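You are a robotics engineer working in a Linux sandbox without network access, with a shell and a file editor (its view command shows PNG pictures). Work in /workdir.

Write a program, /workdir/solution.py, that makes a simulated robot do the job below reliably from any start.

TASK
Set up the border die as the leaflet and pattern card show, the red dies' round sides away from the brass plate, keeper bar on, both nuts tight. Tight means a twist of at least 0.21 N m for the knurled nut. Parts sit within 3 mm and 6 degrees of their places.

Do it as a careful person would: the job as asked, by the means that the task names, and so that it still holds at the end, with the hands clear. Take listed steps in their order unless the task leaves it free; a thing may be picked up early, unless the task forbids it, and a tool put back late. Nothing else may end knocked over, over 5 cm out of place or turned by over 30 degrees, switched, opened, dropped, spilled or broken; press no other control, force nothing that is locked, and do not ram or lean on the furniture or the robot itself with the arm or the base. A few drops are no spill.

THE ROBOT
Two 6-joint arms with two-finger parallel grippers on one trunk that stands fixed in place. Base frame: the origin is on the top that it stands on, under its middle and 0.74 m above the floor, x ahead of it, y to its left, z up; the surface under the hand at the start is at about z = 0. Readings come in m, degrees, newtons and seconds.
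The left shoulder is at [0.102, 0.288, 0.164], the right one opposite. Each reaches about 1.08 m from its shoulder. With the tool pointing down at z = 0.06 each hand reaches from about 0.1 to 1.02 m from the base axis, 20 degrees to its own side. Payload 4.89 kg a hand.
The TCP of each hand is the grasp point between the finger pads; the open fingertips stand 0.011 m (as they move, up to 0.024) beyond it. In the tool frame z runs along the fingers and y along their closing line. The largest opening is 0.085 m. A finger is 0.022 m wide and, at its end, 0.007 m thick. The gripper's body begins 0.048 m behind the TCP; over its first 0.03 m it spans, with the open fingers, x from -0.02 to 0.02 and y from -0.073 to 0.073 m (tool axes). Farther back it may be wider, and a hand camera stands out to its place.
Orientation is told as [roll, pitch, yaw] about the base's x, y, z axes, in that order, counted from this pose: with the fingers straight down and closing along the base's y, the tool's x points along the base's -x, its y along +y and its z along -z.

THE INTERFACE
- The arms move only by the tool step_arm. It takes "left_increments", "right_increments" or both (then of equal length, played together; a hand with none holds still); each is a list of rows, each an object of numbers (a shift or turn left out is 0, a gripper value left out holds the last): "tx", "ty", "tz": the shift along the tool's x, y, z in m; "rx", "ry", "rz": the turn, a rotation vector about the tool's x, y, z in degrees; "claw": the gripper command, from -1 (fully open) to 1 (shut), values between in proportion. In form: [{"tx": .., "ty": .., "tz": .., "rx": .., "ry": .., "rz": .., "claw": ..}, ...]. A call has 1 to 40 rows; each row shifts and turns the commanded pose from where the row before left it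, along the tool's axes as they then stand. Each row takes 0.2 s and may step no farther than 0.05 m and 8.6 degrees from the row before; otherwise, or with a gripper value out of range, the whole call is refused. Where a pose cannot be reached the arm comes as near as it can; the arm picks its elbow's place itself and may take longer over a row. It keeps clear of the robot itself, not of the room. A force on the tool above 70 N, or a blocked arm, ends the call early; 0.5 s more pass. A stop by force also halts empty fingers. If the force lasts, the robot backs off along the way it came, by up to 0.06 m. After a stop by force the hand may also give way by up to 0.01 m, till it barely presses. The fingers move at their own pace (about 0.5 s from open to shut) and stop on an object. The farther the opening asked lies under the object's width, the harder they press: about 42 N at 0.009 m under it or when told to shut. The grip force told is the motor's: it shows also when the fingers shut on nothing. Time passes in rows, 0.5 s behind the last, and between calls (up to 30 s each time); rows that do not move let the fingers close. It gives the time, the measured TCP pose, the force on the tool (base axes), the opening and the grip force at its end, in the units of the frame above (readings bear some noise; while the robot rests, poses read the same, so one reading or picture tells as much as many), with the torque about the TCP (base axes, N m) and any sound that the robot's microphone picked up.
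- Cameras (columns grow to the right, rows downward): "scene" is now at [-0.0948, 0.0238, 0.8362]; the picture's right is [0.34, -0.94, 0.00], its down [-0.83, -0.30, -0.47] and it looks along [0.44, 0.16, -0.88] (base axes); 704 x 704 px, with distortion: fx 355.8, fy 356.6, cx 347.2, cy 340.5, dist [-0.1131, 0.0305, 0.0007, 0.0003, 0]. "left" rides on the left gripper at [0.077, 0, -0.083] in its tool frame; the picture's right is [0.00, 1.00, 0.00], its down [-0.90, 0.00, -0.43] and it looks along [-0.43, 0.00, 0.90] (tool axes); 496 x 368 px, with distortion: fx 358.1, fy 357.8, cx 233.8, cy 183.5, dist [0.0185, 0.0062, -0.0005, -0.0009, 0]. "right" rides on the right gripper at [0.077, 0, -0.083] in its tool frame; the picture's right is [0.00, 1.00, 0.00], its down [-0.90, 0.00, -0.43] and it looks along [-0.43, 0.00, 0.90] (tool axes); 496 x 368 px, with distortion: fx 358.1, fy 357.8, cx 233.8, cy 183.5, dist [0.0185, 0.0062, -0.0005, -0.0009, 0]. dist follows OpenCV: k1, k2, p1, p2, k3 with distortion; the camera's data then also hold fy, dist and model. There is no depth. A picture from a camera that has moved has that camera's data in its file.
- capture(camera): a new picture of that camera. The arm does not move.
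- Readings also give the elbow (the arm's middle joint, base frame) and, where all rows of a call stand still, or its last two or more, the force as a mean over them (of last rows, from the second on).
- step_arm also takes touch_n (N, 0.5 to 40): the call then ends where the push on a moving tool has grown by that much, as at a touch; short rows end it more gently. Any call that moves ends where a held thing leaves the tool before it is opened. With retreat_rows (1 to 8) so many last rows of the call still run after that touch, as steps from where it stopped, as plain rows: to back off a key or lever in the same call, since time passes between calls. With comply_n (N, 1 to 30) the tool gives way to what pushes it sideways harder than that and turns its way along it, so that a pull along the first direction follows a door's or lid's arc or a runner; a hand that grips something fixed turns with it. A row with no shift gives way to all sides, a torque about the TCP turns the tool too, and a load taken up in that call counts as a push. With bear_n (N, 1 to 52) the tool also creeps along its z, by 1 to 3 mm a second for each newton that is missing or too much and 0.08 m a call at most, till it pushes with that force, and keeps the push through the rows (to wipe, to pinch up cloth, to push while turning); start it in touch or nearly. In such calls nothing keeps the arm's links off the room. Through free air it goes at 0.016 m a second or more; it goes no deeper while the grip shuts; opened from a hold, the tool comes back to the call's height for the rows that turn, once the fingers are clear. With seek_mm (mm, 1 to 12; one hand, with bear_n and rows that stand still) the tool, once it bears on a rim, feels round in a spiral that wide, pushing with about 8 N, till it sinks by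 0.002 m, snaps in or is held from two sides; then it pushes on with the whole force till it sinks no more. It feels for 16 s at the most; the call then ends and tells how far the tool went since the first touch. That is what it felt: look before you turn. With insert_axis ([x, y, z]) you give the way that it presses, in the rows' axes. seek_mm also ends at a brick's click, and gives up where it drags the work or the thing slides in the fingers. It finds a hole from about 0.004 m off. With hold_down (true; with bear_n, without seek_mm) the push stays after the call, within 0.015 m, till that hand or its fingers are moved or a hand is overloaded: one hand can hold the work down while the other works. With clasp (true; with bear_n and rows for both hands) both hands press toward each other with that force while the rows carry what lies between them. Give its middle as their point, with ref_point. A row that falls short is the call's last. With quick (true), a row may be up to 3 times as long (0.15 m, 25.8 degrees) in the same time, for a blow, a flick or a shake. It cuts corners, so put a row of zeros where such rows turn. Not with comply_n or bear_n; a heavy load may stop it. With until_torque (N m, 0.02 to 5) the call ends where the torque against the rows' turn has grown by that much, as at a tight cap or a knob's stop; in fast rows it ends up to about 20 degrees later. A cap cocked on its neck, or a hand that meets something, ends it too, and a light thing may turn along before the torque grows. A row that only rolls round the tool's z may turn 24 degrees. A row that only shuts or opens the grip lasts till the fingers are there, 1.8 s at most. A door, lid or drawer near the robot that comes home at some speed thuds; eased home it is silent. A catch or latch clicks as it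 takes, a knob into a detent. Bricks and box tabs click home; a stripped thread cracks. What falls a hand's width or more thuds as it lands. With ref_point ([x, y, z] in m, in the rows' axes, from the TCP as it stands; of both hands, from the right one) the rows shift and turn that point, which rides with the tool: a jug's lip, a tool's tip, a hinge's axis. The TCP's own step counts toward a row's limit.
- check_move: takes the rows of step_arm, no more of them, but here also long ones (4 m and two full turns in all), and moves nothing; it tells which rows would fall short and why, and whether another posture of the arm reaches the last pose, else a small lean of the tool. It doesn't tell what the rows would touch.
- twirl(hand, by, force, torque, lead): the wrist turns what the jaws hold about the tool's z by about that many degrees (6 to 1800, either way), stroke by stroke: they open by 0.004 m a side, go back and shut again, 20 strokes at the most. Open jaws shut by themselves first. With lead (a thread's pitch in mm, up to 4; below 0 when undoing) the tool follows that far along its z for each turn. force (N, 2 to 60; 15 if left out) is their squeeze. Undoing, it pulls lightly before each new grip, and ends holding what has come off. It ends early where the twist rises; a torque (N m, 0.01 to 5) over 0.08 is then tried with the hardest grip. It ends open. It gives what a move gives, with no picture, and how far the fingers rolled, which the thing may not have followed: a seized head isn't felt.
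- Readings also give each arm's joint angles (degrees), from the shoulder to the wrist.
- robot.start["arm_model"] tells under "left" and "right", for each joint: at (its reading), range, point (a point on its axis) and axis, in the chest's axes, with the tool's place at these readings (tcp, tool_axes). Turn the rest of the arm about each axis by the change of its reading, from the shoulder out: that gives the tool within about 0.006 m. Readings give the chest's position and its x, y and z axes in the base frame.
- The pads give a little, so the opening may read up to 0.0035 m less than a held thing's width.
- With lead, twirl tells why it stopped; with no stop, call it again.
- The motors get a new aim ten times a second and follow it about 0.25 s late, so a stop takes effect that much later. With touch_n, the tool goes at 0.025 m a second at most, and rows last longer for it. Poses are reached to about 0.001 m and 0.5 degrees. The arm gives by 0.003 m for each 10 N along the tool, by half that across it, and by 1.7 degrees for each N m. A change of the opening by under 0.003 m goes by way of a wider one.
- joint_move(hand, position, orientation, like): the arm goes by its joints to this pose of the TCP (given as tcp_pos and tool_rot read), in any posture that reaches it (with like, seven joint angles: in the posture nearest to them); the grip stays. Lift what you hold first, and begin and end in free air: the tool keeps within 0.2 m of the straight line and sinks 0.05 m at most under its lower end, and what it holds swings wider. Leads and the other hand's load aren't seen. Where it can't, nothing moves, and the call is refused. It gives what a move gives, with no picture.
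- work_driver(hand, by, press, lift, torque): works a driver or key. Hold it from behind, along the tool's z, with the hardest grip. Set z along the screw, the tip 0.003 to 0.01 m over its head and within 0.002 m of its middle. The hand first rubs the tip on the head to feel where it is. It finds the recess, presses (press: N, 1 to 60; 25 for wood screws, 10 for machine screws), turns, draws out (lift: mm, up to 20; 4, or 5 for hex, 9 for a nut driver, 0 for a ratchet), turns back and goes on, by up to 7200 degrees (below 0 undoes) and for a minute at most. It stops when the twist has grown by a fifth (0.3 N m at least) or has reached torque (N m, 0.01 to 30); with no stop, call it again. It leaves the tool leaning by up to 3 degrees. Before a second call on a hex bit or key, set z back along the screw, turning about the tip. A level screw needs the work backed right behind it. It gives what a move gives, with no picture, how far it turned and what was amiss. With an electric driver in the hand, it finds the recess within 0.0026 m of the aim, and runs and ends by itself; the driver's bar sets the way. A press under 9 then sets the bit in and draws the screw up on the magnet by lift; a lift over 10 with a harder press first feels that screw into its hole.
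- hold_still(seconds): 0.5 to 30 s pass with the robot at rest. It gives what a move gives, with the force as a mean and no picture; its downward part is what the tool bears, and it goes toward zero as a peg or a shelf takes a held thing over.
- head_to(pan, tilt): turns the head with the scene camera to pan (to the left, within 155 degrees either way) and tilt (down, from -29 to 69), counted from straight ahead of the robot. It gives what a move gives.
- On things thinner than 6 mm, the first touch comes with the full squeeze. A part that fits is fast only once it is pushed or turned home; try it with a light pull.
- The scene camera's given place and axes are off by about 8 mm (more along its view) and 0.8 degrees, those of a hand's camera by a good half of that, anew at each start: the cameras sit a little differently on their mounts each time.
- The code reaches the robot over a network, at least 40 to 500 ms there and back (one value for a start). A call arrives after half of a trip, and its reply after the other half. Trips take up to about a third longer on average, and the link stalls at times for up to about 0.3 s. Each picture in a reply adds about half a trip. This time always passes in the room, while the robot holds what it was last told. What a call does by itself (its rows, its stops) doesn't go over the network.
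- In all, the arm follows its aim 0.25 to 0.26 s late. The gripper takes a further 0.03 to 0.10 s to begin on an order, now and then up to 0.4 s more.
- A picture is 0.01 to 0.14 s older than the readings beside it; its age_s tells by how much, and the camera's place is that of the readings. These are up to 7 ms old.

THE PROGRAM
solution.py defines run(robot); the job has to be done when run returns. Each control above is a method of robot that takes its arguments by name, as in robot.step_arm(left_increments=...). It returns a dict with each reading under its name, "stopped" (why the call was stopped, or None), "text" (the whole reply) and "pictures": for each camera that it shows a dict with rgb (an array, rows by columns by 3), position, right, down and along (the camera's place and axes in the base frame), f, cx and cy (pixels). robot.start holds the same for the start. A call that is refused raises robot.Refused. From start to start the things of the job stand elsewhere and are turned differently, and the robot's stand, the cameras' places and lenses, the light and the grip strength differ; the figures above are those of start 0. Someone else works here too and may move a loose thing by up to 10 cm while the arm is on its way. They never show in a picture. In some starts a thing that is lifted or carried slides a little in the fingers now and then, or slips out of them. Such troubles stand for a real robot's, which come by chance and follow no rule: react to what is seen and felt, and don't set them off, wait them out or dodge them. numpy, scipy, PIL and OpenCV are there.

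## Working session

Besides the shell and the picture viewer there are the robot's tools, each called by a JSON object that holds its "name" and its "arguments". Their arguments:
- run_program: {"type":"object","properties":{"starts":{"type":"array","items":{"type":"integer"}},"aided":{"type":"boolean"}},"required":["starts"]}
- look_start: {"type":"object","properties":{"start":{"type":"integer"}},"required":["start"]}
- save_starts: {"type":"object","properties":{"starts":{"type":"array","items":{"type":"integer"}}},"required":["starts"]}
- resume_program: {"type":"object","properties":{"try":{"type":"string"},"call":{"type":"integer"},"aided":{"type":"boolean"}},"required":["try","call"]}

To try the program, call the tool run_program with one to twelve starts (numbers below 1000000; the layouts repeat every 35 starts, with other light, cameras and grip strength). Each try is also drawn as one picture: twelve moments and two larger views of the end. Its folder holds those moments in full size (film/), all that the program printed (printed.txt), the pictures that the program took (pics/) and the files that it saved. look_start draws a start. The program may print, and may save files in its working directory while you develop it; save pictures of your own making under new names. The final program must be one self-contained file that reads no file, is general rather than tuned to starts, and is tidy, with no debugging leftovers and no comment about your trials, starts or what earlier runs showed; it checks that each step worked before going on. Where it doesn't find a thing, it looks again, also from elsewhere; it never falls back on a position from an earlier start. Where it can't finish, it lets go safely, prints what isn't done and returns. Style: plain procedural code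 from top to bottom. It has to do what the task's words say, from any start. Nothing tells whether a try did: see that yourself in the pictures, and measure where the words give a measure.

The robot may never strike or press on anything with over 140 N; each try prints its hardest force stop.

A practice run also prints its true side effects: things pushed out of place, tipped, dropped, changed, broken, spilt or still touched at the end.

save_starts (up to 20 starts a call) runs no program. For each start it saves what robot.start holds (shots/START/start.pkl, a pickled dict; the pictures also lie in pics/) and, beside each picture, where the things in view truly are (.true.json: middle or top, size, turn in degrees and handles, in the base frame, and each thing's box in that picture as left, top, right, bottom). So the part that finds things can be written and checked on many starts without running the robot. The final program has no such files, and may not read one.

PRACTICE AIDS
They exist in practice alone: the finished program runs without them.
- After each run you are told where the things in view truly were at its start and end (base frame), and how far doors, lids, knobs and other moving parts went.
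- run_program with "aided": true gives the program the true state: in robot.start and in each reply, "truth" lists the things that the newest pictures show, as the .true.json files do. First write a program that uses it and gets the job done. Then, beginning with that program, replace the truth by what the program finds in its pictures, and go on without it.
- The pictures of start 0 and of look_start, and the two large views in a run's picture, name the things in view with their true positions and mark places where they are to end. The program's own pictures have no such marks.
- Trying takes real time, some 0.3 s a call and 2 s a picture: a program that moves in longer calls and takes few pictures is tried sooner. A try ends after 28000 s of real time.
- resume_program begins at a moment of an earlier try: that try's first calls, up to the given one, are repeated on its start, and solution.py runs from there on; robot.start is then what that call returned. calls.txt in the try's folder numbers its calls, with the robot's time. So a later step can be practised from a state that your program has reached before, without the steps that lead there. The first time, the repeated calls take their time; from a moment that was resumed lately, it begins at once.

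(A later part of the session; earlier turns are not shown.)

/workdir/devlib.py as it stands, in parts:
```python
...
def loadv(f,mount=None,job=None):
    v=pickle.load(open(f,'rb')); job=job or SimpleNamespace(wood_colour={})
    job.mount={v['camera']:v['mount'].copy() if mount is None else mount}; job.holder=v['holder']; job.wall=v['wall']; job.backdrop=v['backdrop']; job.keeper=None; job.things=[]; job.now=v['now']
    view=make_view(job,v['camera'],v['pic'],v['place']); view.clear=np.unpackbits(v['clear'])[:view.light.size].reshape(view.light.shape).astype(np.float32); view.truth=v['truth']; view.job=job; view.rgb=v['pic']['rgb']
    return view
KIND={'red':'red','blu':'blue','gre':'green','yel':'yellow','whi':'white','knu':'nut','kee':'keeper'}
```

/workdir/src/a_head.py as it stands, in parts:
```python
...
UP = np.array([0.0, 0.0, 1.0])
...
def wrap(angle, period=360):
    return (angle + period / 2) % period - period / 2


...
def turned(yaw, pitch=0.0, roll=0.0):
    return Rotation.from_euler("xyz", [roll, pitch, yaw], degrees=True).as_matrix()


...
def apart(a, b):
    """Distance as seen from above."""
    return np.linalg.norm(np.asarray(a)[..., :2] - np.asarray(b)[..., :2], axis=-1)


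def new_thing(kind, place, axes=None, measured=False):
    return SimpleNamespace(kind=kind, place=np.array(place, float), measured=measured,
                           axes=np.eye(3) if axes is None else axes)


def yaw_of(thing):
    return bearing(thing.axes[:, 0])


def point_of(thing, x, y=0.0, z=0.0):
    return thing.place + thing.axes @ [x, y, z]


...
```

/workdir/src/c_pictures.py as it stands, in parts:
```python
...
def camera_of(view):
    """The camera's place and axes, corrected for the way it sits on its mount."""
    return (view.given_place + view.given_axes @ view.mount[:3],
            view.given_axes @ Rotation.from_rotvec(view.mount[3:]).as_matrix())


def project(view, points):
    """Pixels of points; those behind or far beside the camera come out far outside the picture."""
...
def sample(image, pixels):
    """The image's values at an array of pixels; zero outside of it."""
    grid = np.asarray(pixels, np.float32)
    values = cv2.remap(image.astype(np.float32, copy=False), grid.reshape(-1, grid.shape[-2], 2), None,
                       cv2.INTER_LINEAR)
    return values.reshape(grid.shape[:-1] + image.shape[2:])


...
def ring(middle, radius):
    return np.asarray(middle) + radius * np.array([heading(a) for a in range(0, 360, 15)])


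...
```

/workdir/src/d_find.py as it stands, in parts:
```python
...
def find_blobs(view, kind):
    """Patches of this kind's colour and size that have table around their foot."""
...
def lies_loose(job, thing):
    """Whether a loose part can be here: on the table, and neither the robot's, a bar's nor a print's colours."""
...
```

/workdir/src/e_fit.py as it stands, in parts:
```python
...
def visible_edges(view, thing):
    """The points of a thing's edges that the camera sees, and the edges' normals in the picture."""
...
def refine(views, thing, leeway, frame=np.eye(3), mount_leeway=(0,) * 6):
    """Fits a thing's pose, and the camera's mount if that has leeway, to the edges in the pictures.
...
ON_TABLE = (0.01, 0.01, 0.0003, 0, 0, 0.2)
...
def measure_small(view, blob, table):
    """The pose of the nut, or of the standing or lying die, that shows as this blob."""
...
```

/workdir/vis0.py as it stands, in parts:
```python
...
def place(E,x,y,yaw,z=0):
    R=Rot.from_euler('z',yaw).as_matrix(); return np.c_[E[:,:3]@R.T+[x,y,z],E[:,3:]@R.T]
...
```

```bash
cd /workdir && cat src/g_job.py src/z_dev.py build.py ed.py dv.sh devlib.py
```

```text
# ---------------------------------------------------------------- getting to know the table

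def holder_views(job, hand):
    """Pictures of the holder from its near side, along it both ways at both ends, and from straight above."""
    holder, views = job.holder, []
    front = wrap(yaw_of(holder) + 90, 180)
    for x, distance, yaws, tilts in ((0, 0.32, (0, 25, -25), (0, 15)), (0.1, 0.19, (90, 70), (0,)),
                                     (-0.1, 0.19, (90, 70), (0,)), (0, 0.26, (0, -50, 50), (25, 15)),
                                     (-0.1, 0.19, (-90, -70), (0,)), (0.1, 0.19, (-90, -70), (0,))):
        middle = holder.place + x * heading(front + 90) + HOLDER_TOP * UP
        views.append(look_at(job, hand, middle, distance, [(front + yaw, tilt) for tilt in tilts for yaw in yaws]))
    return [view for view in views if view]


def calibrate(job, hand):
    """Finds the holder's exact pose, as this hand reaches it, together with the mount of the hand's camera."""
    for _ in range(2):
        job.mount[hand][:] = 0
        views = holder_views(job, hand)
        if len(views) < 3:
            continue
        holder, alone = job.holder, []
        for view in views:
            holder = measure_bar(view, holder, 0)
            alone.append(refine([view], new_thing("holder", holder.place, holder.axes), (0.01,) * 3 + (0.01, 0.01, 0.05)))
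        holder = new_thing("holder", np.mean([each.place for each in alone], axis=0) * [1, 1, 0], alone[0].axes)
        fit_mount(views, alone, holder)
        refine(views, holder, (0.01, 0.01, 0.001, 0, 0, 0.05), mount_leeway=(0.005,) * 3 + (0.01,) * 3)
        print("holder", hand, holder.place.round(4), round(yaw_of(holder), 2), "q", round(holder.quality, 2), [round(a.quality, 2) for a in alone], (job.mount[hand] * 1000).round(1))  #D
        if holder.quality > 0.4:
            job.holder = job.holder_by_hand[hand] = turn_from_brass(views, holder)
            for view in views:
                note_things(job, view)
            return
    raise RuntimeError("the holder could not be measured")


def fit_mount(views, alone, holder):
    """Sets the camera's mount and the holder's pose so that the views agree on what each of them shows alone."""
    corners = np.c_[box_outline(0.24, HOLDER_WIDTH), np.full(4, HOLDER_TOP)]
    shown = [project(view, each.place + corners @ each.axes.T) for view, each in zip(views, alone)]
    place, yaw = holder.place, yaw_of(holder)

    def errors(guess):
        views[0].mount[:] = guess[:6]
        holder.place, holder.axes = place + np.r_[guess[6:8], 0], turned(yaw + np.degrees(guess[8]))
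        pixels = [project(view, holder.place + corners @ holder.axes.T) for view in views]
        return np.r_[np.subtract(pixels, shown).ravel(), guess[:6] / 0.006]

    errors(least_squares(errors, np.zeros(9), x_scale=0.001).x)


def turn_from_brass(views, holder):
    """The holder, turned end for end if need be, so that the brass plate is on its -y side."""
    brass = {}
    for side in (-1, 1):
        plate = np.array([point_of(holder, x, side * HOLDER_WIDTH / 2, z)
                          for x in np.linspace(-0.04, 0.04, 17) for z in (0.01, 0.014, 0.018)])
        facing = [view for view in views
                  if side * (camera_of(view)[0] - holder.place) @ holder.axes[:, 1] > HOLDER_WIDTH / 2 + 0.03]
        brass[side] = max([share(view, "brass", plate) for view in facing], default=0.2)
    print("brass", brass)  #D
    return new_thing("holder", holder.place, holder.axes @ turned(0 if brass[-1] > brass[1] else 180), True)


def use_hand(job, hand):
    other = HANDS[hand == "left"]
    if not job.parked[other]:
        park(job, other)
    job.parked[hand] = False
    job.holder = job.holder_by_hand.get(hand, job.holder)


def head_view(job, outward):
    """A picture from the head, with both arms upright and turned outward by about that angle."""
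    for hand in sorted(HANDS, key=job.parked.get):
        park(job, hand, outward)
    job.parked = dict.fromkeys(HANDS, outward < 0)
    return look(job, "scene")


def note_parts(job, view):
    if "keeper bar" not in job.done:
        job.keeper = find_keeper(job, view) or job.keeper
    note_things(job, view)


def get_ready(job):
    """Lifts the hands, finds the holder, the leaflet and the card, and then the parts."""
    for hand in HANDS:
        pose = pose_of(job, hand)
        move(job, hand, raised(pose, max(0, 0.42 - pose[2])))
    job.now = job.robot.head_to(pan=0, tilt=65)
    note_wall(job, look(job, "scene"))
    for angle, pan, tilt in ((-5, 0, 65), (15, 0, 55), (-5, 20, 62), (15, -20, 62)):
        job.now = job.robot.head_to(pan=pan, tilt=tilt)
        view = head_view(job, angle)
        rough = find_holder(view)
        if rough:
            break
    else:
        raise RuntimeError("the holder was not found")
    job.holder = rough = measure_bar(view, rough, 0)
    note_wall(job, view)
    note_backdrop(job, view)
    for hand in HANDS:
        use_hand(job, hand)
        calibrate(job, hand)
    view.mount[:3] += (job.holder.place - rough.place) * [1, 1, 0] @ view.given_axes
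    note_backdrop(job, view)
    note_parts(job, view)
    print("rough", rough.place.round(4), round(rough.quality, 2), "wall", job.wall, "keeper", job.keeper and job.keeper.place.round(3), [(t.kind, t.place[:2].round(3).tolist()) for t in job.things])  #D
    dev_view(job, view)  #D


def known(job, kind):
    """The things of a kind that have not been tried in vain too often, those tried least first."""
    def failures(thing):
        return sum(kind == tried and apart(place, thing.place) < 0.025 for tried, place in job.failures)

    things = [thing for thing in job.things + [job.keeper] if thing and thing.kind == kind and failures(thing) < 3]
    return sorted(things, key=lambda thing: (failures(thing), apart(thing.place, job.holder.place)))


def search(job, kind):
    """Looks for a kind of part with the head, then with each hand's camera all over its side of the table."""
    print("search", kind)  #D
    for angle in (-5, 45):
        if not known(job, kind):
            note_parts(job, head_view(job, angle))
    for hand in HANDS:
        spots = [(0.13, -SIDE[hand] * angle) for angle in (-40, 30, 100)]
        spots += [(0.36, -SIDE[hand] * angle) for angle in (80, 45, 10, -25)] + [(0.55, -SIDE[hand] * 50)]
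        for radius, angle in spots:
            if known(job, kind):
                return
            use_hand(job, hand)
            attitudes = [(angle + turn, tilt) for tilt in ((45, 30) if radius < 0.2 else (15, 0)) for turn in (0, 30, -30)]
            view = look_at(job, hand, np.r_[BASE[hand], 0] + radius * heading(angle), 0.36, attitudes)
            if view:
                note_parts(job, view)


# ---------------------------------------------------------------- picking up

def pad_pose(point, yaw, tilt):
    """The pose that puts the lowest spot of the finger pads at a point."""
    return np.r_[point + tool_axes(yaw, tilt) @ [PAD_HALF * np.sign(tilt), 0, -FINGERTIP], yaw, tilt]


def grasp_options(thing):
    """Ways to hold a thing: (cost, pose, opening, the hand's tilt when it stands, whether fit to seat it)."""
    if thing.kind == "keeper":
        return [(20 * abs(x) + tilt / 10, pad_pose(point_of(thing, x, 0, 0.002), yaw_of(thing) + turn, tilt), 0.047,
                 tilt, True) for x in (0, 0.015, -0.015, 0.03, -0.03) for turn in (0, 180) for tilt in (0, 20, 30)]
    if thing.kind == "nut":
        return [(tilt / 30, pad_pose(point_of(thing, 0, 0, 0.003), yaw, tilt), 0.04, tilt, tilt == 0)
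                for yaw in range(0, 360, 15) for tilt in (0, 30, 45)]
    if thing.axes[2, 2] < 0.5:
        corner, head = thing.place + 0.018 * thing.axes[:, 2] - 0.008 * UP, bearing(thing.axes[:, 2])
        return [(0, pad_pose(corner, head, 50), 0.032, -40, False),
                (0.5, pad_pose(corner, head + 180, -40), 0.032, 50, False)]
    options = []
    for turn in range(0, 360, 15):
        askew = abs(wrap(turn, 90)) * thing.measured
        square = not thing.measured or turn % (180 if thing.kind == "red" else 90) == 0
        options += [(tilt / 30 + askew / 15, pad_pose(point_of(thing, 0, 0, 0.027), yaw_of(thing) + turn, tilt),
                     0.03 if askew else 0.026, tilt, square and tilt == 0) for tilt in (0, 30, 45)]
    return options


def seat_yaws(job, kind, turn):
    """The hand's yaws at which it may seat a thing that it holds turned by that much."""
    turns = {"red": [turn], "nut": [0, 180, 90, 270]}.get(kind, [0, 180])
    return [yaw_of(job.holder) + each for each in turns]


def reaches_seat(job, hand, kind, seat, turn):
    arm = arm_shape(hand, np.r_[point_of(job.holder, *seat) + 0.04 * UP, 0, 0])
    return (arm.radius > 0.235 and arm.elbow[1] - 0.09 > job.wall
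            and any(abs(wrap(yaw - arm.plane)) < 170 for yaw in seat_yaws(job, kind, turn)))


def hover_over(thing, pose):
    return backed(pose, 0.11 if thing.kind == "keeper" else CARRY_HEIGHT - 0.051)


def plan_grasp(job, thing, seat):
    """The best grasp of a thing that a hand can get to, with the way there; None if there is none."""
    grasps = []
    for hand in HANDS:
        cylinders = obstacles(job, hand, thing)
        for cost, pose, opening, upright, square in grasp_options(thing):
            arm, points, hover = arm_shape(hand, pose), gripper_points(opening), hover_over(thing, pose)
            twist = abs(wrap(pose[3] - arm.plane))
            if twist > 168 or (arm.radius < 0.25 and not pose[4]) or apart(pose, POLE) < 0.06:
                continue
            room = min(room_for(job, hand, each, points, cylinders) for each in (pose, (pose + hover) / 2, hover))
            direct = square and reaches_seat(job, hand, thing.kind, seat, pose[3] - yaw_of(thing))
            cost += 1.5 * (not direct) + 200 * max(0, 0.01 - room) + 8 * max(0, arm.stretch - 0.5) + twist / 400
            cost += (2 if thing.measured else 0.5) * job.parked[hand] + 0.003 * abs(unwound(hand, pose)[3] - pose_of(job, hand)[3])
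            cost += 3 * sum(apart(hover, tried) < 0.03 and abs(wrap(hover[3] - tried[3])) < 50 for tried in job.bad_views)
            if room > 0:
                grasps.append(SimpleNamespace(cost=cost, hand=hand, thing=thing, pose=pose, hover=hover,
                                              opening=opening, upright=upright, direct=direct))
    for grasp in sorted(grasps, key=lambda each: each.cost)[:40]:
        use_hand(job, grasp.hand)
        grasp.route = find_route(job, grasp.hand, grasp.hover, gripper_points(grasp.opening), obstacles(job, grasp.hand), [grasp.pose])
        print("  plan", thing.kind, grasp.hand, grasp.pose.round(3), round(grasp.cost, 2), grasp.direct, bool(grasp.route))  #D
        if grasp.route:
            return grasp
    return None


def approach(job, thing, seat):
    """Brings a hand over a thing and measures it from there, till the hand is lined up; gives the grasp."""
    for looks in range(5):
        grasp = plan_grasp(job, thing, seat)
        if grasp is None:
            break
        off = pose_of(job, grasp.hand) - unwound(grasp.hand, grasp.hover)
        if looks and np.linalg.norm(off[:3]) < 0.01 and np.linalg.norm(off[3:]) < 10:
            return grasp
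        if not drive(job, grasp.hand, grasp.route, rest=2, opening=0.085 if not looks else 0.06):
            break
        view = look(job, grasp.hand)
        note_things(job, view)
        found = measure(job, view, thing)
        dev_view(job, view, found)  #D
        if found is None:
            job.bad_views.append(grasp.hover)
            break
        thing = found
        if thing.kind == "keeper":
            job.keeper = thing
    job.failures.append((thing.kind, thing.place))
    return None


def holds(job, grasp):
    least, most = {"keeper": (0.029, 0.038), "nut": (0.023, 0.033)}.get(grasp.thing.kind, (0.009, 0.023))
    return least < job.now[grasp.hand + "_grip_width"] < most


def let_go(job, grasp):
    """Opens the fingers just enough and draws them back along themselves."""
    set_opening(job, grasp.hand, grasp.opening)
    move(job, grasp.hand, hover_over(grasp.thing, pose_of(job, grasp.hand)), rest=2)


def take(job, grasp):
    """Goes down to the thing, closes on it and lifts it; notes how it sits in the hand."""
    hand, thing = grasp.hand, grasp.thing
    set_opening(job, hand, grasp.opening)
    above = backed(grasp.pose, 0.03 if thing.kind in PATTERN else 0.018)
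    if (settle(job, hand, above) and move(job, hand, grasp.pose, step=0.005, touch_n=8)
            and settle(job, hand, grasp.pose)):
        pose = pose_of(job, hand)
        set_opening(job, hand, 0)
        grasp.offset = (thing.place - pose[:3]) @ tool_axes(*pose[3:]) * [1, 0, 1]
        grasp.turn = round((grasp.pose[3] - yaw_of(thing)) / 90) * 90
        print("  took", job.now[hand + "_grip_width"], grasp.offset.round(4), job.now[hand + "_ft_force"])  #D
        if holds(job, grasp):
            job.things = [each for each in job.things if each.kind != thing.kind or apart(each.place, thing.place) > 0.03]
            job.keeper = None if thing.kind == "keeper" else job.keeper
            return (move(job, hand, raised(pose, 0.01), step=0.01) and move(job, hand, raised(grasp.hover, 0.005))
                    and holds(job, grasp))
    job.failures.append((thing.kind, thing.place))
    return False


# ---------------------------------------------------------------- putting down

def pose_to_put(grasp, place, yaw):
    """The hand's pose at which the held thing stands upright at a place."""
    return np.r_[place - tool_axes(yaw, grasp.upright) @ grasp.offset, yaw, grasp.upright]


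def load_points(job, grasp):
    """Points on the gripper and on the underside of what it holds, in the tool frame."""
    length, width = (KEEPER_LENGTH, KEEPER_WIDTH) if grasp.thing.kind == "keeper" else (0.026, 0.026)
    under = np.array([(x, y, 0) for x in np.linspace(-length / 2, length / 2, int(length / 0.02) + 1)
                      for y in (-width / 2, width / 2)])
    return np.vstack([gripper_points(job.now[grasp.hand + "_grip_width"]), grasp.offset + under @ tool_axes(0, grasp.upright)])


def carry(job, grasp, targets):
    """Carries the thing over the first of the targets (place, hand's yaw) that is in reach; gives that target."""
    points, cylinders = load_points(job, grasp), obstacles(job, grasp.hand)
    for place, yaw in targets:
        pose = pose_to_put(grasp, place, yaw)
        over = raised(pose, STUD_TOP + 0.016 - place[2])
        route = (room_for(job, grasp.hand, over, points, cylinders) > 0.002
                 and find_route(job, grasp.hand, over, points, cylinders, [pose]))
        if route:
            return (place, yaw) if drive(job, grasp.hand, route, rest=2) and holds(job, grasp) else None
    return None


def check_hold(job, grasp):
    """Looks how the thing sits between the fingers now, and notes it if it has slid."""
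    view, pose = look(job, grasp.hand), pose_of(job, grasp.hand)
    axes, kind = tool_axes(*pose[3:]), grasp.thing.kind
    expected = new_thing(kind, pose[:3] + axes @ grasp.offset, turned(pose[3], pose[4] - grasp.upright) @ turned(-grasp.turn))
    shifts = shift_grid(0.006 * axes[:, 0], 0.008 * axes[:, 2], 0.0007) + 0.005 * axes[:, 2]
    found = refine([view], best_match(view, [expected], shifts), (0.0003, 0.0003, 0.003, 0, 0.05, 0.01), axes)
    slide = (found.place - expected.place) @ axes
    lean = Rotation.from_matrix(found.axes @ expected.axes.T).as_rotvec(degrees=True) @ axes
    print("  hold", (slide * 1000).round(1), lean.round(1), "q", round(found.quality, 2), job.now[grasp.hand + "_grip_width"])  #D
    dev_view(job, view, found)  #D
    if found.quality > 0.45 and np.linalg.norm(slide) > 0.003:
        grasp.offset = grasp.offset + slide * [1, 0, 1]


def height_over(job, grasp, place):
    pose = pose_of(job, grasp.hand)
    return (pose[:3] + tool_axes(*pose[3:]) @ grasp.offset - place)[2]


def lower(job, grasp, place, yaw, entry, touch):
    """Lowers the thing to its place, the last part (from the entry's height on) till it touches; tells how high it stays."""
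    pose = pose_to_put(grasp, place, yaw)
    if settle(job, grasp.hand, raised(pose, entry + 0.005)):
        move(job, grasp.hand, raised(pose, -0.003), step=0.003, touch_n=touch)
    print("  lowered", round(height_over(job, grasp, place) * 1000, 1), ((pose_of(job, grasp.hand) - pose) * [1000, 1000, 1000, 1, 1]).round(1), bool(job.now["stopped"]), job.now[grasp.hand + "_ft_force"])  #D
    return height_over(job, grasp, place)


def feel_in(job, grasp, place, push, spiral):
    down = -UP @ tool_axes(0, grasp.upright)
    play(job, grasp.hand, [{}] * 3, bear_n=push, seek_mm=spiral, insert_axis=down.tolist())
    print("  felt", round(height_over(job, grasp, place) * 1000, 1), (job.now["stopped"] or "")[28:90])  #D
    return height_over(job, grasp, place)


def free_spots(job, grasp):
    """Places on the table, with a yaw of the hand, where the thing can be left within good reach of both hands."""
    cylinders, points = obstacles(job, grasp.hand), gripper_points(grasp.opening)
    here, spots = pose_of(job, grasp.hand), []
    for x in np.arange(0.12, 0.56, 0.02):
        for y in np.arange(-0.3, 0.31, 0.02):
            place = np.array([x, y, job.holder.place[2]])
            room = room_at(job, cylinders, place[None])
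            if all(0.3 < apart(place, BASE[hand]) < 0.78 for hand in HANDS) and before_backdrop(job, place) > 0.06:
                spots.append((apart(place, here) + 10 * max(0, 0.055 - room), place))
    targets = []
    for _, place in sorted(spots, key=lambda spot: spot[0])[:30]:
        outward = bearing(place[:2] - BASE[grasp.hand]) + (180 if grasp.upright < 0 else 0)
        for yaw in outward + np.array([0, 30, -30, 60, -60]):
            pose = pose_to_put(grasp, place, yaw)
            if all(room_for(job, grasp.hand, backed(pose, by), points, cylinders) > 0.006 for by in (0, 0.04, 0.08)):
                targets.append((place, yaw))
    return targets[:20]


def set_aside(job, grasp):
    """Stands the held thing on a free spot, from where it can be taken straight from above."""
    target = carry(job, grasp, free_spots(job, grasp))
    if target:
        lower(job, grasp, *target, 0.008, 4)
        let_go(job, grasp)
        job.things.append(new_thing(grasp.thing.kind, target[0]))


def seat_die(job, grasp, place, yaw):
    entry = HOLDER_TOP - POCKET_FLOOR
    height = lower(job, grasp, place, yaw, entry, 12)
    for _ in range(2):
        if height > 0.003 and holds(job, grasp):
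            height = feel_in(job, grasp, place, 10, 4)
    return height < 0.006


def seat_keeper(job, grasp, place, yaw):
    height = lower(job, grasp, place, yaw, STUD_TOP - BOSS_TOP, 8)
    for _ in range(3):
        if height > 0.002 and holds(job, grasp):
            height = feel_in(job, grasp, place, 10, 3)
    return height < 0.003


def seat_nut(job, grasp, place, yaw):
    hand = grasp.hand
    lower(job, grasp, place, yaw, STUD_TOP - BOSS_TOP - KEEPER_TOP, 5)
    if feel_in(job, grasp, place, 8, 3) > 0.014:
        return False
    for _ in range(5):
        job.now = job.robot.twirl(hand=hand, by=1080, lead=THREAD_MM, torque=NUT_TORQUE)
        print("  twirl", round(height_over(job, grasp, place) * 1000, 1), job.now["stopped"], job.now[hand + "_moment"], job.now["text"].split("head pan")[1][22:])  #D
        if job.now["stopped"] or job.now["fingers rolled"] < 1000:
            break
    return True


def recover(job, grasp):
    """After a miss or a slip: stands down what the hand still holds, and looks at the table below."""
    print("  recover", job.now["stopped"], job.now[grasp.hand + "_grip_width"])  #D
    pose = pose_of(job, grasp.hand)
    if holds(job, grasp) and job.now[grasp.hand + "_finger_force"] > 5:
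        move(job, grasp.hand, raised(pose, max(0, CARRY_HEIGHT - pose[2])))
        set_aside(job, grasp)
    else:
        let_go(job, grasp)
        note_things(job, look(job, grasp.hand))


def fit_part(job, name, kind, seat, put_in):
    """Finds a part of this kind and puts it to its seat, which is given in the holder's frame."""
    print("==", name, job.now["time"])  #D
    for _ in range(10):
        if not known(job, kind):
            search(job, kind)
        if not known(job, kind):
            raise RuntimeError(f"the {name} was not found")
        grasp = approach(job, known(job, kind)[0], seat)
        if grasp is None:
            continue
        if not take(job, grasp):
            recover(job, grasp)
        elif not grasp.direct:
            set_aside(job, grasp)
        else:
            place, here = point_of(job.holder, *seat), pose_of(job, grasp.hand)
            yaws = sorted(seat_yaws(job, kind, grasp.turn),
                          key=lambda yaw: abs(unwound(grasp.hand, np.r_[place, yaw, 0])[3] - here[3]))
            target = carry(job, grasp, [(place, yaw) for yaw in yaws])
            if target:
                check_hold(job, grasp)
            if target and put_in(job, grasp, *target):
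                let_go(job, grasp)
                job.done.append(name)
                return
            recover(job, grasp)
    raise RuntimeError(f"the {name} could not be put in")


def run(robot):
    job = SimpleNamespace(robot=robot, now=robot.start, done=[], things=[], keeper=None, failures=[], bad_views=[],
                          holder=new_thing("holder", [2, 0, 0]), holder_by_hand={}, wall=-0.56,
                          backdrop=np.full(MAP_SHAPE[1], 0.3), wood_colour={}, parked=dict.fromkeys(HANDS, False),
                          mount={camera: np.zeros(6) for camera in HANDS + ("scene",)}, camera_offset={})
    for hand in HANDS:
        picture = robot.start["pictures"][hand]
        job.camera_offset[hand] = np.subtract(picture["position"], robot.start[hand + "_tcp_pos"]) @ given_axes(picture)
    steps = [(f"{PATTERN[i]} die for pocket {i + 1}", PATTERN[i], ((i - 4) * PITCH, 0, POCKET_FLOOR), seat_die)
             for i in POCKET_ORDER]
    steps.append(("keeper bar", "keeper", (0, 0, BOSS_TOP), seat_keeper))
    steps += [(f"nut {number}", "nut", (x, 0, BOSS_TOP + KEEPER_TOP), seat_nut) for number, x in ((1, -STUD_X), (2, STUD_X))]
    try:
        get_ready(job)
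        for step in steps:
            fit_part(job, *step)
    except (RuntimeError, robot.Refused) as trouble:
        print(f"Stopped, as {trouble}. Not done:", ", ".join(step[0] for step in steps if step[0] not in job.done))
    for hand in HANDS:
        if not job.parked[hand]:
            park(job, hand)


# ---- development only
import pickle, time as _time
DEV = SimpleNamespace(n=0, log=None)
np.set_printoptions(suppress=True, linewidth=250, legacy="1.25")


def dev_view(job, view, thing=0):
    if not hasattr(view, "n"):
        view.n = DEV.n
        pickle.dump(dict(pic=DEV.pic, camera=view.camera, place=view.given_place, mount=view.mount.copy(), truth=DEV.truth,
                         clear=np.packbits(view.clear > 0), holder=job.holder, wall=job.wall, backdrop=job.backdrop,
                         now={k: v for k, v in job.now.items() if k != "pictures"}), open("v%03d.pkl" % view.n, "wb"))
    if thing != 0 or view.camera == "scene":
        im = cv2.resize(view.image[:, :, ::-1].astype(np.uint8), None, fx=2, fy=2, interpolation=cv2.INTER_CUBIC)
        dot = lambda P, c: [cv2.circle(im, tuple(int(x) for x in (u + .5) * 2), 1, c, -1) for u in project(view, P)]
        if thing:
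            dot(visible_edges(view, thing)[0], (0, 255, 0))
        for t in job.things:
            dot(ring(t.place, .014), (255, 0, 255))
        if view.camera == "scene":
            y = MAP_CORNER[1] + CELL * np.arange(MAP_SHAPE[1])
            dot(np.c_[job.backdrop, y, 0 * y], (0, 0, 255)); dot(np.c_[y, job.wall + 0 * y, 0 * y], (255, 0, 0))
            for b in (job.holder, job.keeper):
                if b: dot(visible_edges(view, b)[0], (0, 255, 0))
        cs, _ = cv2.findContours((view.clear > 0).astype(np.uint8), cv2.RETR_LIST, cv2.CHAIN_APPROX_SIMPLE)
        cv2.drawContours(im, [c * 2 for c in cs], -1, (255, 255, 0), 1)
        cv2.imwrite("d%03d.jpg" % view.n, im)
        if thing and DEV.truth:
            c = [t for t in DEV.truth if t["name"][:3] == {"nut": "knu"}.get(thing.kind, thing.kind[:3])]
            if c:
                t = min(c, key=lambda t: apart(t["centre"], thing.place))
                mid = point_of(thing, 0, 0, {"nut": .0065, "keeper": .005}.get(thing.kind, .025))
                print("   vs truth #%d" % view.n, ((mid - t["centre"]) * 1000).round(1), "yaw", round(wrap(yaw_of(thing) - t["yaw"], {"red": 360, "keeper": 180}.get(thing.kind, 90)), 1), "tilt", t["tilt"])


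def _wrap(robot):
    w = SimpleNamespace(start=robot.start, Refused=robot.Refused)
    def make(name):
        def call(**kw):
            r = getattr(robot, name)(**kw); DEV.n += 1
            if name == "capture":
                DEV.pic = r["pictures"][kw["camera"]]; DEV.truth = r.get("truth")
            elif name == "check_move":
                if "fall short" in r["text"]: DEV.log.write("%d check %s\n" % (DEV.n, r["text"][:130].replace("\n", " ")))
            else:
                h = kw.get("hand") or ("left" if "left_increments" in kw else "right")
                DEV.log.write("%d %s %s t=%s %s %s F%s M%s w=%s g=%s %s %s | %s\n" % (DEV.n, name, h, r["time"], r[h + "_tcp_pos"], r[h + "_tool_rot"], r[h + "_ft_force"], r[h + "_moment"], r[h + "_grip_width"], r[h + "_finger_force"],
                              {k: (len(v) if isinstance(v, list) else v) for k, v in kw.items()}, r["stopped"], r["text"].split("head pan")[1][22:].strip()))
                if r["stopped"] and "touch_n" not in kw and "seek_mm" not in kw: print("  !! call", DEV.n, r["stopped"])
            DEV.log.flush()
            return r
        return call
    for name in ("step_arm", "capture", "check_move", "twirl", "head_to", "hold_still", "joint_move"):
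        setattr(w, name, make(name))
    return w


_run = run


def run(robot):
    DEV.log = open("log.txt", "w"); t = _time.process_time()
    import sys
    out, sys.stdout = sys.stdout, open("dev.txt", "w", buffering=1)
    try:
        _run(_wrap(robot))
    finally:
        sys.stdout.close(); sys.stdout = out
    print("calls", DEV.n, "cpu", round(_time.process_time() - t), [l[:90] for l in open("dev.txt") if l.startswith("Stopped")])
import sys,glob,re
final='final' in sys.argv
s=''.join(open(f).read() for f in sorted(glob.glob('/workdir/src/[a-y]_*.py')))
if final: s=''.join(l for l in s.splitlines(True) if not l.rstrip().endswith('#D'))
else: s+=open('/workdir/src/z_dev.py').read()
compile(s,'solution.py','exec'); open('/workdir/solution.py','w').write(s); print(len(s.splitlines()),'lines')
def sub(f,*pairs):
    f='/workdir/src/'+f; s=open(f).read()
    for a,b in zip(pairs[::2],pairs[1::2]):
        assert s.count(a)==1,(f,s.count(a),a)
        s=s.replace(a,b)
    open(f,'w').write(s)
def fn(f,name,new):
    import re
    f='/workdir/src/'+f; s=open(f).read()
    m=re.search(r'^def '+name+r'\(.*?(?=^\S(?<![ )\]])|\Z)',s[:],re.S|re.M) if False else None
    a=s.index('def '+name+'('); m=re.search(r'\n\n\n(?=\S)|\n*\Z',s[a:]); b=a+m.start()
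    s=s[:a]+new.strip('\n')+s[b:] if new else s[:a]+s[a+m.end():]
    open(f,'w').write(s)
#!/bin/bash
# dv.sh run pattern nlines
sed -n "/$2/,\$p" /workdir/runs/$1*/dev.txt | grep -v "stand/lie\|   arc" | cut -c1-${4:-150} | head -${3:-40}
import pickle,glob
import solution as S
from solution import *
def loadv(f,mount=None,job=None):
    v=pickle.load(open(f,'rb')); job=job or SimpleNamespace(wood_colour={})
    job.mount={v['camera']:v['mount'].copy() if mount is None else mount}; job.holder=v['holder']; job.wall=v['wall']; job.backdrop=v['backdrop']; job.keeper=None; job.things=[]; job.now=v['now']
    view=make_view(job,v['camera'],v['pic'],v['place']); view.clear=np.unpackbits(v['clear'])[:view.light.size].reshape(view.light.shape).astype(np.float32); view.truth=v['truth']; view.job=job; view.rgb=v['pic']['rgb']
    return view
KIND={'red':'red','blu':'blue','gre':'green','yel':'yellow','whi':'white','knu':'nut','kee':'keeper'}
```

```bash
cd /workdir && ls runs; ls runs/012*/ | head -80 | tr '\n' ' '; echo; ./dv.sh 012 "== red die for pocket 9" 60 170; cat mm.py crop.py
```

```text
002_start1
004_start1
005_start1
006_start7
007_start1
008_start1
009_start1
010_start1
011_start1
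012_start1
calls.txt d048.jpg d051.jpg d055.jpg d072.jpg d082.jpg d097.jpg d107.jpg d110.jpg d127.jpg d134.jpg d137.jpg d154.jpg d165.jpg d168.jpg d185.jpg d194.jpg d197.jpg d210.jpg d218.jpg d221.jpg d233.jpg d251.jpg d258.jpg d261.jpg d268.jpg d271.jpg d274.jpg d277.jpg d284.jpg d287.jpg d294.jpg d297.jpg d300.jpg d307.jpg d328.jpg d331.jpg d346.jpg d356.jpg d359.jpg d362.jpg d369.jpg dev.txt film film.png log.txt pics printed.txt solution.py v013.pkl v016.pkl v019.pkl v022.pkl v025.pkl v028.pkl v033.pkl v036.pkl v039.pkl v042.pkl v045.pkl v048.pkl v051.pkl v055.pkl v072.pkl v082.pkl v097.pkl v107.pkl v110.pkl v127.pkl v134.pkl v137.pkl v154.pkl v165.pkl v168.pkl v185.pkl v194.pkl v197.pkl v210.pkl v218.pkl v221.pkl 
== red die for pocket 9 357.4
  plan red right [ 0.15  -0.242  0.053 90.    30.   ] 2.61 False True
   measured red [ 0.1503 -0.2462 -0.0005] 165.1 up 1.0 q 0.49
   vs truth #356 [ 0.3 -0.2 -0.5] yaw 2.1 tilt 0
  plan red right [  0.151  -0.244   0.053 435.139  30.   ] 2.63 False True
   measured red [ 0.1506 -0.2436 -0.0005] -159.7 up 1.0 q 0.38
   vs truth #359 [ 0.6  2.4 -0.5] yaw 37.3 tilt 0
  plan red right [ 0.153 -0.243  0.053 20.253 30.   ] 2.66 False True
   measured red [ 0.1508 -0.2453 -0.0005] 163.0 up 1.0 q 0.54
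   vs truth #362 [ 0.8  0.7 -0.5] yaw 0.0 tilt 0
  plan red right [  0.153  -0.246   0.053 343.031  30.   ] 2.66 False False
  plan red right [  0.151  -0.243   0.053 433.031  30.   ] 2.74 False True
   measured red [ 0.151  -0.2435 -0.0005] -156.9 up 1.0 q 0.29
search red
Stopped, as the red die for pocket 9 was not found. Not done: red die for pocket 9, keeper bar, nut 1, nut 2
import sys,cv2,numpy as np
# usage: mm.py out scale cols files...
out,sc,cols=sys.argv[1],float(sys.argv[2]),int(sys.argv[3])
ims=[]
for f in sys.argv[4:]:
    im=cv2.resize(cv2.imread(f),None,fx=sc,fy=sc,interpolation=cv2.INTER_CUBIC if sc>1 else cv2.INTER_AREA)
    cv2.putText(im,f.split('/')[-1],(3,14),0,.5,(0,255,255),1); ims.append(im)
H=max(i.shape[0] for i in ims);W=max(i.shape[1] for i in ims)
ims=[cv2.copyMakeBorder(i,0,H-i.shape[0],0,W-i.shape[1],0) for i in ims]
while len(ims)%cols: ims.append(np.zeros_like(ims[0]))
cv2.imwrite(out,np.vstack([np.hstack(ims[i:i+cols]) for i in range(0,len(ims),cols)]))
import sys,cv2,numpy as np
# crop.py out scale cols  file:x0,y0,w,h[:gain] ...
out,sc,cols=sys.argv[1],float(sys.argv[2]),int(sys.argv[3]); ims=[]
for a in sys.argv[4:]:
    p=a.split(':'); x,y,w,h=map(int,p[1].split(',')); im=cv2.imread(p[0])[y:y+h,x:x+w]
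    if len(p)>2: im=np.clip(im*float(p[2]),0,255).astype(np.uint8)
    ims.append(cv2.resize(im,None,fx=sc,fy=sc,interpolation=cv2.INTER_CUBIC))
H=max(i.shape[0] for i in ims);W=max(i.shape[1] for i in ims)
ims=[cv2.copyMakeBorder(i,0,H-i.shape[0],0,W-i.shape[1],0) for i in ims]
while len(ims)%cols: ims.append(np.zeros_like(ims[0]))
cv2.imwrite(out,np.vstack([np.hstack(ims[i:i+cols]) for i in range(0,len(ims),cols)]))
```

View /workdir/start0/pics/000_scene.png

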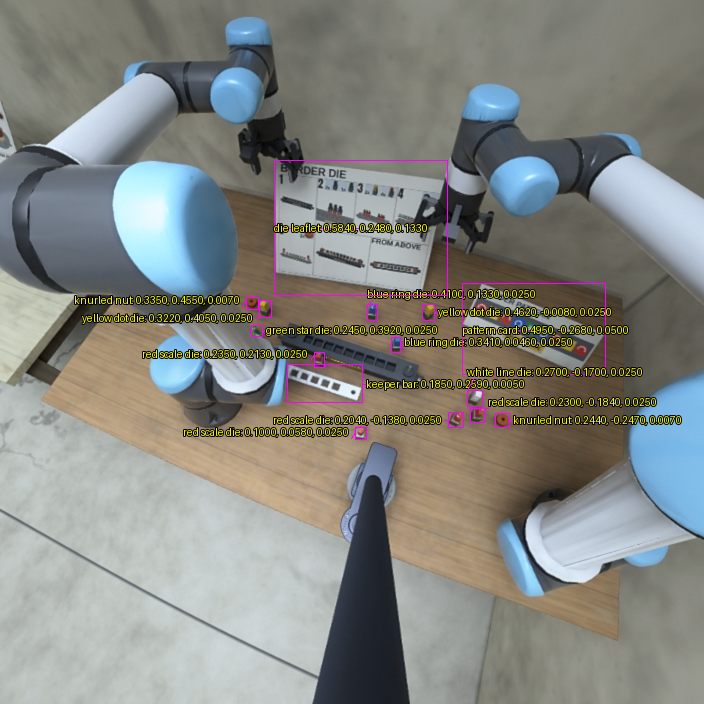

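```bash
cd /workdir && python mm.py v/a.png 0.6 2 runs/012_start1/d356.jpg runs/012_start1/d359.jpg runs/012_start1/d051.jpg runs/012_start1/d072.jpg; ./dv.sh 012 "== " 70 150
```

```text
== green die for pocket 5 56.5
  plan green right [  0.068   0.069   0.051 270.      0.   ] 0.85 True True
   measured green [ 0.068   0.0699 -0.0005] 35.0 up 1.0 q 0.69
   vs truth #51 [-0.  -0.1 -0.5] yaw 1.0 tilt 0
  plan green right [  0.068   0.07    0.05  214.952   0.   ] 1.27 True True
   measured green [ 0.0677  0.0699 -0.0005] 33.1 up 1.0 q 0.63
   vs truth #55 [-0.3 -0.1 -0.5] yaw -0.9 tilt 0
  plan green right [  0.068   0.07    0.051 213.144   0.   ] 0.36 True True
  took 0.0137 [-0.0003  0.      0.0513] [-0.7, -0.4, -0.6]
  hold [ 0.1 -0.1  0.2] [-0.  -0.4 -0.1] q 0.72 0.0137
   vs truth #72 [-0.2 -0.2 -0.8] yaw -0.6 tilt 0
  lowered 0.0 [-0.5  0.3  0.  -0.1 -0.2] False [2.6, -0.2, 3.6]
== blue die for pocket 4 98.8
  plan blue right [ 0.206  0.075  0.051 90.     0.   ] 0.08 True True
   measured blue [ 0.2056  0.0733 -0.0005] 81.9 up 1.0 q 0.76
   vs truth #82 [-0.4  0.3 -0.5] yaw -0.1 tilt 0
  plan blue right [ 0.206  0.073  0.05  81.91   0.   ] 0.08 True True
  took 0.0143 [ 0.0008 -0.      0.051 ] [0.9, 0.3, 0.2]
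  hold [ 0.  -0.1 -1.1] [-0.  -0.7 -0.1] q 0.73 0.0143
   vs truth #97 [ 0.4 -0.2 -0.1] yaw -0.2 tilt 0
  lowered -0.0 [-0.1  0.  -0.   0.2 -0.3] True [0.4, -0.2, 1.4]
== blue die for pocket 6 122.9
  plan blue right [ 0.346 -0.273  0.051 90.     0.   ] 0.22 True True
   measured blue [ 0.3467 -0.2744 -0.0005] 34.8 up 1.0 q 0.76
   vs truth #107 [-0.3 -0.4 -0.5] yaw -1.2 tilt 0
  plan blue right [ 0.347 -0.274  0.051 34.806  0.   ] 0.25 True True
   measured blue [ 0.3467 -0.2742 -0.0005] 35.8 up 1.0 q 0.79
   vs truth #110 [-0.3 -0.2 -0.5] yaw -0.2 tilt 0
  plan blue right [ 0.347 -0.274  0.05  35.778  0.   ] 0.09 True True
  took 0.0143 [ 0.0004 -0.      0.0514] [-0.7, -0.3, 0.2]
  hold [-0.7 -0.1  0.2] [-0.  -0.2 -0.1] q 0.74 0.0143
   vs truth #127 [ 0.3 -0.3 -0.3] yaw 0.0 tilt 0
  lowered 0.0 [-0.1  0.2 -0.  -0.   0.4] True [0.0, 0.0, 0.3]
== yellow die for pocket 2 150.0
  plan yellow right [ 0.111  0.126  0.051 90.     0.   ] 0.05 True True
   measured yellow [ 0.11    0.1267 -0.0005] 27.6 up 1.0 q 0.67
   vs truth #134 [-0.  -0.3 -0.5] yaw -0.4 tilt 0
  plan yellow right [  0.11    0.127   0.051 117.64    0.   ] 0.2 True True
   measured yellow [ 0.1102  0.1265 -0.0005] 26.9 up 1.0 q 0.75
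   vs truth #137 [ 0.2 -0.5 -0.5] yaw -1.1 tilt 0
  plan yellow right [  0.11    0.127   0.051 116.921   0.   ] 0.12 True True
  took 0.0141 [-0.0003 -0.      0.051 ] [1.1, 0.3, 0.1]
  hold [ 0.1 -0.4 -0.5] [ 0.  -0.3 -0.2] q 0.82 0.0141
   vs truth #154 [ 0.7 -0.6  0.4] yaw 0.0 tilt 0
  lowered 16.2 [ 0.7  0.4 16.2  0.2  0. ] True [0.2, -0.7, 0.0]
  felt 0.0 ): it sank and bears again, or is held from two sides; the com
== yellow die for pocket 8 181.2
  plan yellow right [ 0.473 -0.253  0.051 90.     0.   ] 0.21 True True
   measured yellow [ 0.473  -0.2526 -0.0005] 31.2 up 1.0 q 0.75
   vs truth #165 [-0.  -0.6 -0.5] yaw -0.8 tilt 0
  plan yellow right [  0.473  -0.253   0.051 301.177   0.   ] 0.61 True True
   measured yellow [ 0.4727 -0.2527 -0.0005] 31.4 up 1.0 q 0.71
   vs truth #168 [-0.3 -0.7 -0.5] yaw -0.6 tilt 0
  plan yellow right [  0.473  -0.253   0.05  301.445   0.   ] 0.16 True True
  took 0.0139 [-0.0004 -0.      0.0506] [-0.4, -0.4, 0.1]
  hold [ 0.8 -0.1 -0.4] [ 0.   0.2 -0.1] q 0.62 0.0139
   vs truth #185 [ 0.1  0.9 -0.3] yaw 0.1 tilt 0
  lowered 0.1 [0.  0.3 0.1 0.1 0. ] False [-1.7, -1.1, 8.4]
== red die for pocket 3 213.0
  plan red right [  0.394   0.065   0.051 270.      0.   ] 0.33 True True
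   measured red [ 0.3964  0.0638 -0.0005] -55.8 up 1.0 q 0.7
   vs truth #194 [ 0.4 -0.2 -0.5] yaw 1.2 tilt 0
  plan red right [  0.396   0.064   0.05  -55.789   0.   ] 0.35 True True
   measured red [ 0.3967  0.0635 -0.0005] -56.8 up 1.0 q 0.71
   vs truth #197 [ 0.7 -0.5 -0.5] yaw 0.2 tilt 0
  plan red right [  0.397   0.064   0.05  -56.828   0.   ] 0.25 True True
  took 0.014 [ 0.0002 -0.      0.0503] [-0.5, 0.4, 0.2]
  hold [-0.7 -0.1  3.9] [-0.  -0.5 -0.1] q 0.59 0.014
   vs truth #210 [-0.4 -0.9 -2. ] yaw 0.5 tilt 0
  lowered -1.3 [-0.4 -0.5 -1.3 -0.2 -0.3] False [-0.9, -5.5, 5.6]
```

View /workdir/v/a.png

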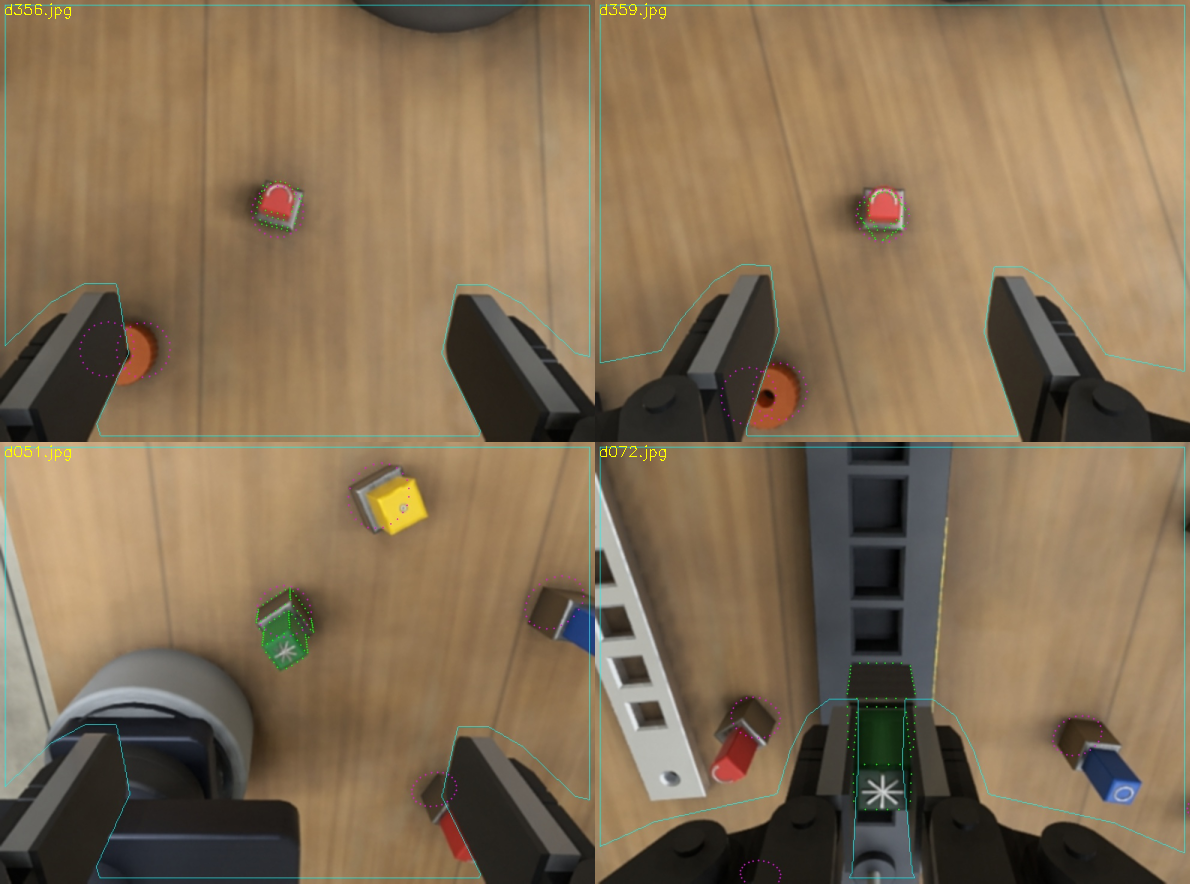

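```bash
cd /workdir && cat > t6.py <<'EOF'
import sys,io,contextlib
from devlib import *
from multiprocessing import Pool
def one(f):
    v=loadv(f)
    if v.camera=='scene' or not v.truth or not v.mount.any(): return []
    out=[]
    eye=camera_of(v)[0]
    for kind in ('red','blue','green','yellow','nut'):
        for b in find_blobs(v,kind):
            if not lies_loose(v.job,b): continue
            c=[t for t in v.truth if KIND.get(t['name'][:3])==kind and t['centre'][2]<0.028]
            if not c: continue
            t=min(c,key=lambda t:apart(t['centre'],b.place))
            if apart(t['centre'],b.place)>.02: continue
            px=project(v,np.array(t['centre']))[0]
            d=np.linalg.norm(eye-t['centre'])
            if d>.26 or not (60<px[0]<430 and 50<px[1]<270): continue
            if sample(v.clear,project(v,ring(t['centre'],.02))).min()<1: continue
            with contextlib.redirect_stdout(io.StringIO()): m=measure_small(v,b,v.job.holder.place[2])
            mid=point_of(m,0,0,.0065 if kind=='nut' else .025)
            obl=np.degrees(np.arccos((eye[2]-t['centre'][2])/d))
            out.append((f,kind,obl,apart(mid,t['centre'])*1000,0 if kind=='nut' else wrap(yaw_of(m)-t['yaw'],360 if kind=='red' else 90),m.quality,m.axes[2,2],t['tilt'],d))
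    return out
if __name__=='__main__':
    fs=sorted(sum([glob.glob('runs/%s*/v*.pkl'%r) for r in sys.argv[1:]],[]))
    cv2.setNumThreads(1)
    with Pool(8) as p: R=sum(p.map(one,fs),[])
    for kind in ('red','other','nut'):
      for lo,hi in ((0,8),(8,15),(15,25),(25,90)):
        r=[x for x in R if (x[1]==kind or kind=='other' and x[1] not in('red','nut')) and lo<=x[2]<hi]
        if r:
            e=np.array([x[3:6] for x in r]); print(kind,lo,hi,len(r),'pos med/max',np.median(e[:,0]).round(2),e[:,0].max().round(1),'yaw rms/max',np.sqrt(np.median(e[:,1]**2)).round(1),abs(e[:,1]).max().round(1),'q min/med',e[:,2].min().round(2),np.median(e[:,2]).round(2))
    bad=[x for x in R if x[3]>2 or abs(x[4])>4]
    print(len(bad),'bad of',len(R))
    for x in bad[:14]: print(x[0],x[1],np.round(x[2:],2))
EOF
nproc; time python t6.py 010 011 012
```

```text
2
red 0 8 32 pos med/max 1.54 3.0 yaw rms/max 6.2 62.0 q min/med 0.28 0.39
red 15 25 15 pos med/max 0.5 0.9 yaw rms/max 0.9 1.2 q min/med 0.58 0.66
red 25 90 8 pos med/max 0.77 0.9 yaw rms/max 0.7 0.9 q min/med 0.6 0.66
other 15 25 27 pos med/max 0.4 0.9 yaw rms/max 0.6 1.2 q min/med 0.61 0.71
21 bad of 82
runs/011_start1/v337.pkl red [  5.27   1.97 -19.15   0.4    1.     0.     0.21]
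runs/011_start1/v446.pkl red [ 5.65  2.56 36.5   0.41  1.    0.    0.2 ]
runs/011_start1/v461.pkl red [  6.04   2.5  -44.39   0.28   1.     0.     0.2 ]
runs/011_start1/v476.pkl red [  6.78   2.39 -43.74   0.3    1.     0.     0.21]
runs/011_start1/v494.pkl red [  6.4    2.05 -33.35   0.34   1.     0.     0.21]
runs/011_start1/v585.pkl red [  6.2    2.58 -43.53   0.28   1.     0.     0.21]
runs/011_start1/v600.pkl red [ 6.46  2.53 37.61  0.39  1.    0.    0.21]
runs/011_start1/v615.pkl red [ 6.59  1.77 36.67  0.34  1.    0.    0.21]
runs/011_start1/v645.pkl red [ 6.47  2.41 36.79  0.31  1.    0.    0.2 ]
runs/012_start1/v251.pkl red [ 5.99  0.36 -5.51  0.4   1.    0.    0.21]
runs/012_start1/v258.pkl red [  6.44   2.92 -56.98   0.33   1.     0.     0.21]
runs/012_start1/v261.pkl red [ 6.15  0.16 -4.72  0.42  1.    0.    0.21]
runs/012_start1/v268.pkl red [  5.92   2.67 -61.95   0.43   1.     0.     0.21]
runs/012_start1/v271.pkl red [ 6.29  0.21 -5.76  0.33  1.    0.    0.21]
real	0m7.837s
user	0m14.699s
sys	0m0.467s
```

```bash
cd /workdir && cat > t7.py <<'EOF'
from devlib import *
ims=[]
for f in ('runs/012_start1/v359.pkl','runs/012_start1/v356.pkl','runs/012_start1/v258.pkl','runs/011_start1/v337.pkl'):
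    v=loadv(f); b=[b for b in find_blobs(v,'red')]; b=min(b,key=lambda b:np.linalg.norm(project(v,b.place)[0]-[233,183]))
    t=min([t for t in v.truth if t['name'][:3]=='red'],key=lambda t:apart(t['centre'],b.place))
    th=new_thing('red',np.array(t['centre'])-.025*UP,turned(t['yaw'])); th=refine([v],th,ON_TABLE); print(th.quality,th.place-t['centre'],yaw_of(th)-t['yaw'])
    c=project(v,t['centre'])[0].astype(int)-32
    im=cv2.resize(v.rgb[c[1]:c[1]+64,c[0]:c[0]+64,::-1],None,fx=5,fy=5,interpolation=cv2.INTER_CUBIC); im2=im.copy()
    for u in project(v,visible_edges(v,th)[0]): cv2.circle(im2,tuple(int(x) for x in (u-c+.5)*5),1,(0,255,0),-1)
    ims.append(np.vstack([im,im2]))
cv2.imwrite('v/a.png',np.hstack(ims))
EOF
python t7.py
```

```text
0.6521739130434783 [ 0.00022254 -0.00026919 -0.02500868] 1.5467062218160947
0.4897959183673469 [ 0.00032636 -0.0001187  -0.02500096] 1.6582496513134402
0.5319148936170213 [ 0.00032045 -0.00010203 -0.02500365] 0.8669045535509952
0.34615384615384615 [-0.0001122   0.00054931 -0.02500515] -1.117186373043495
```

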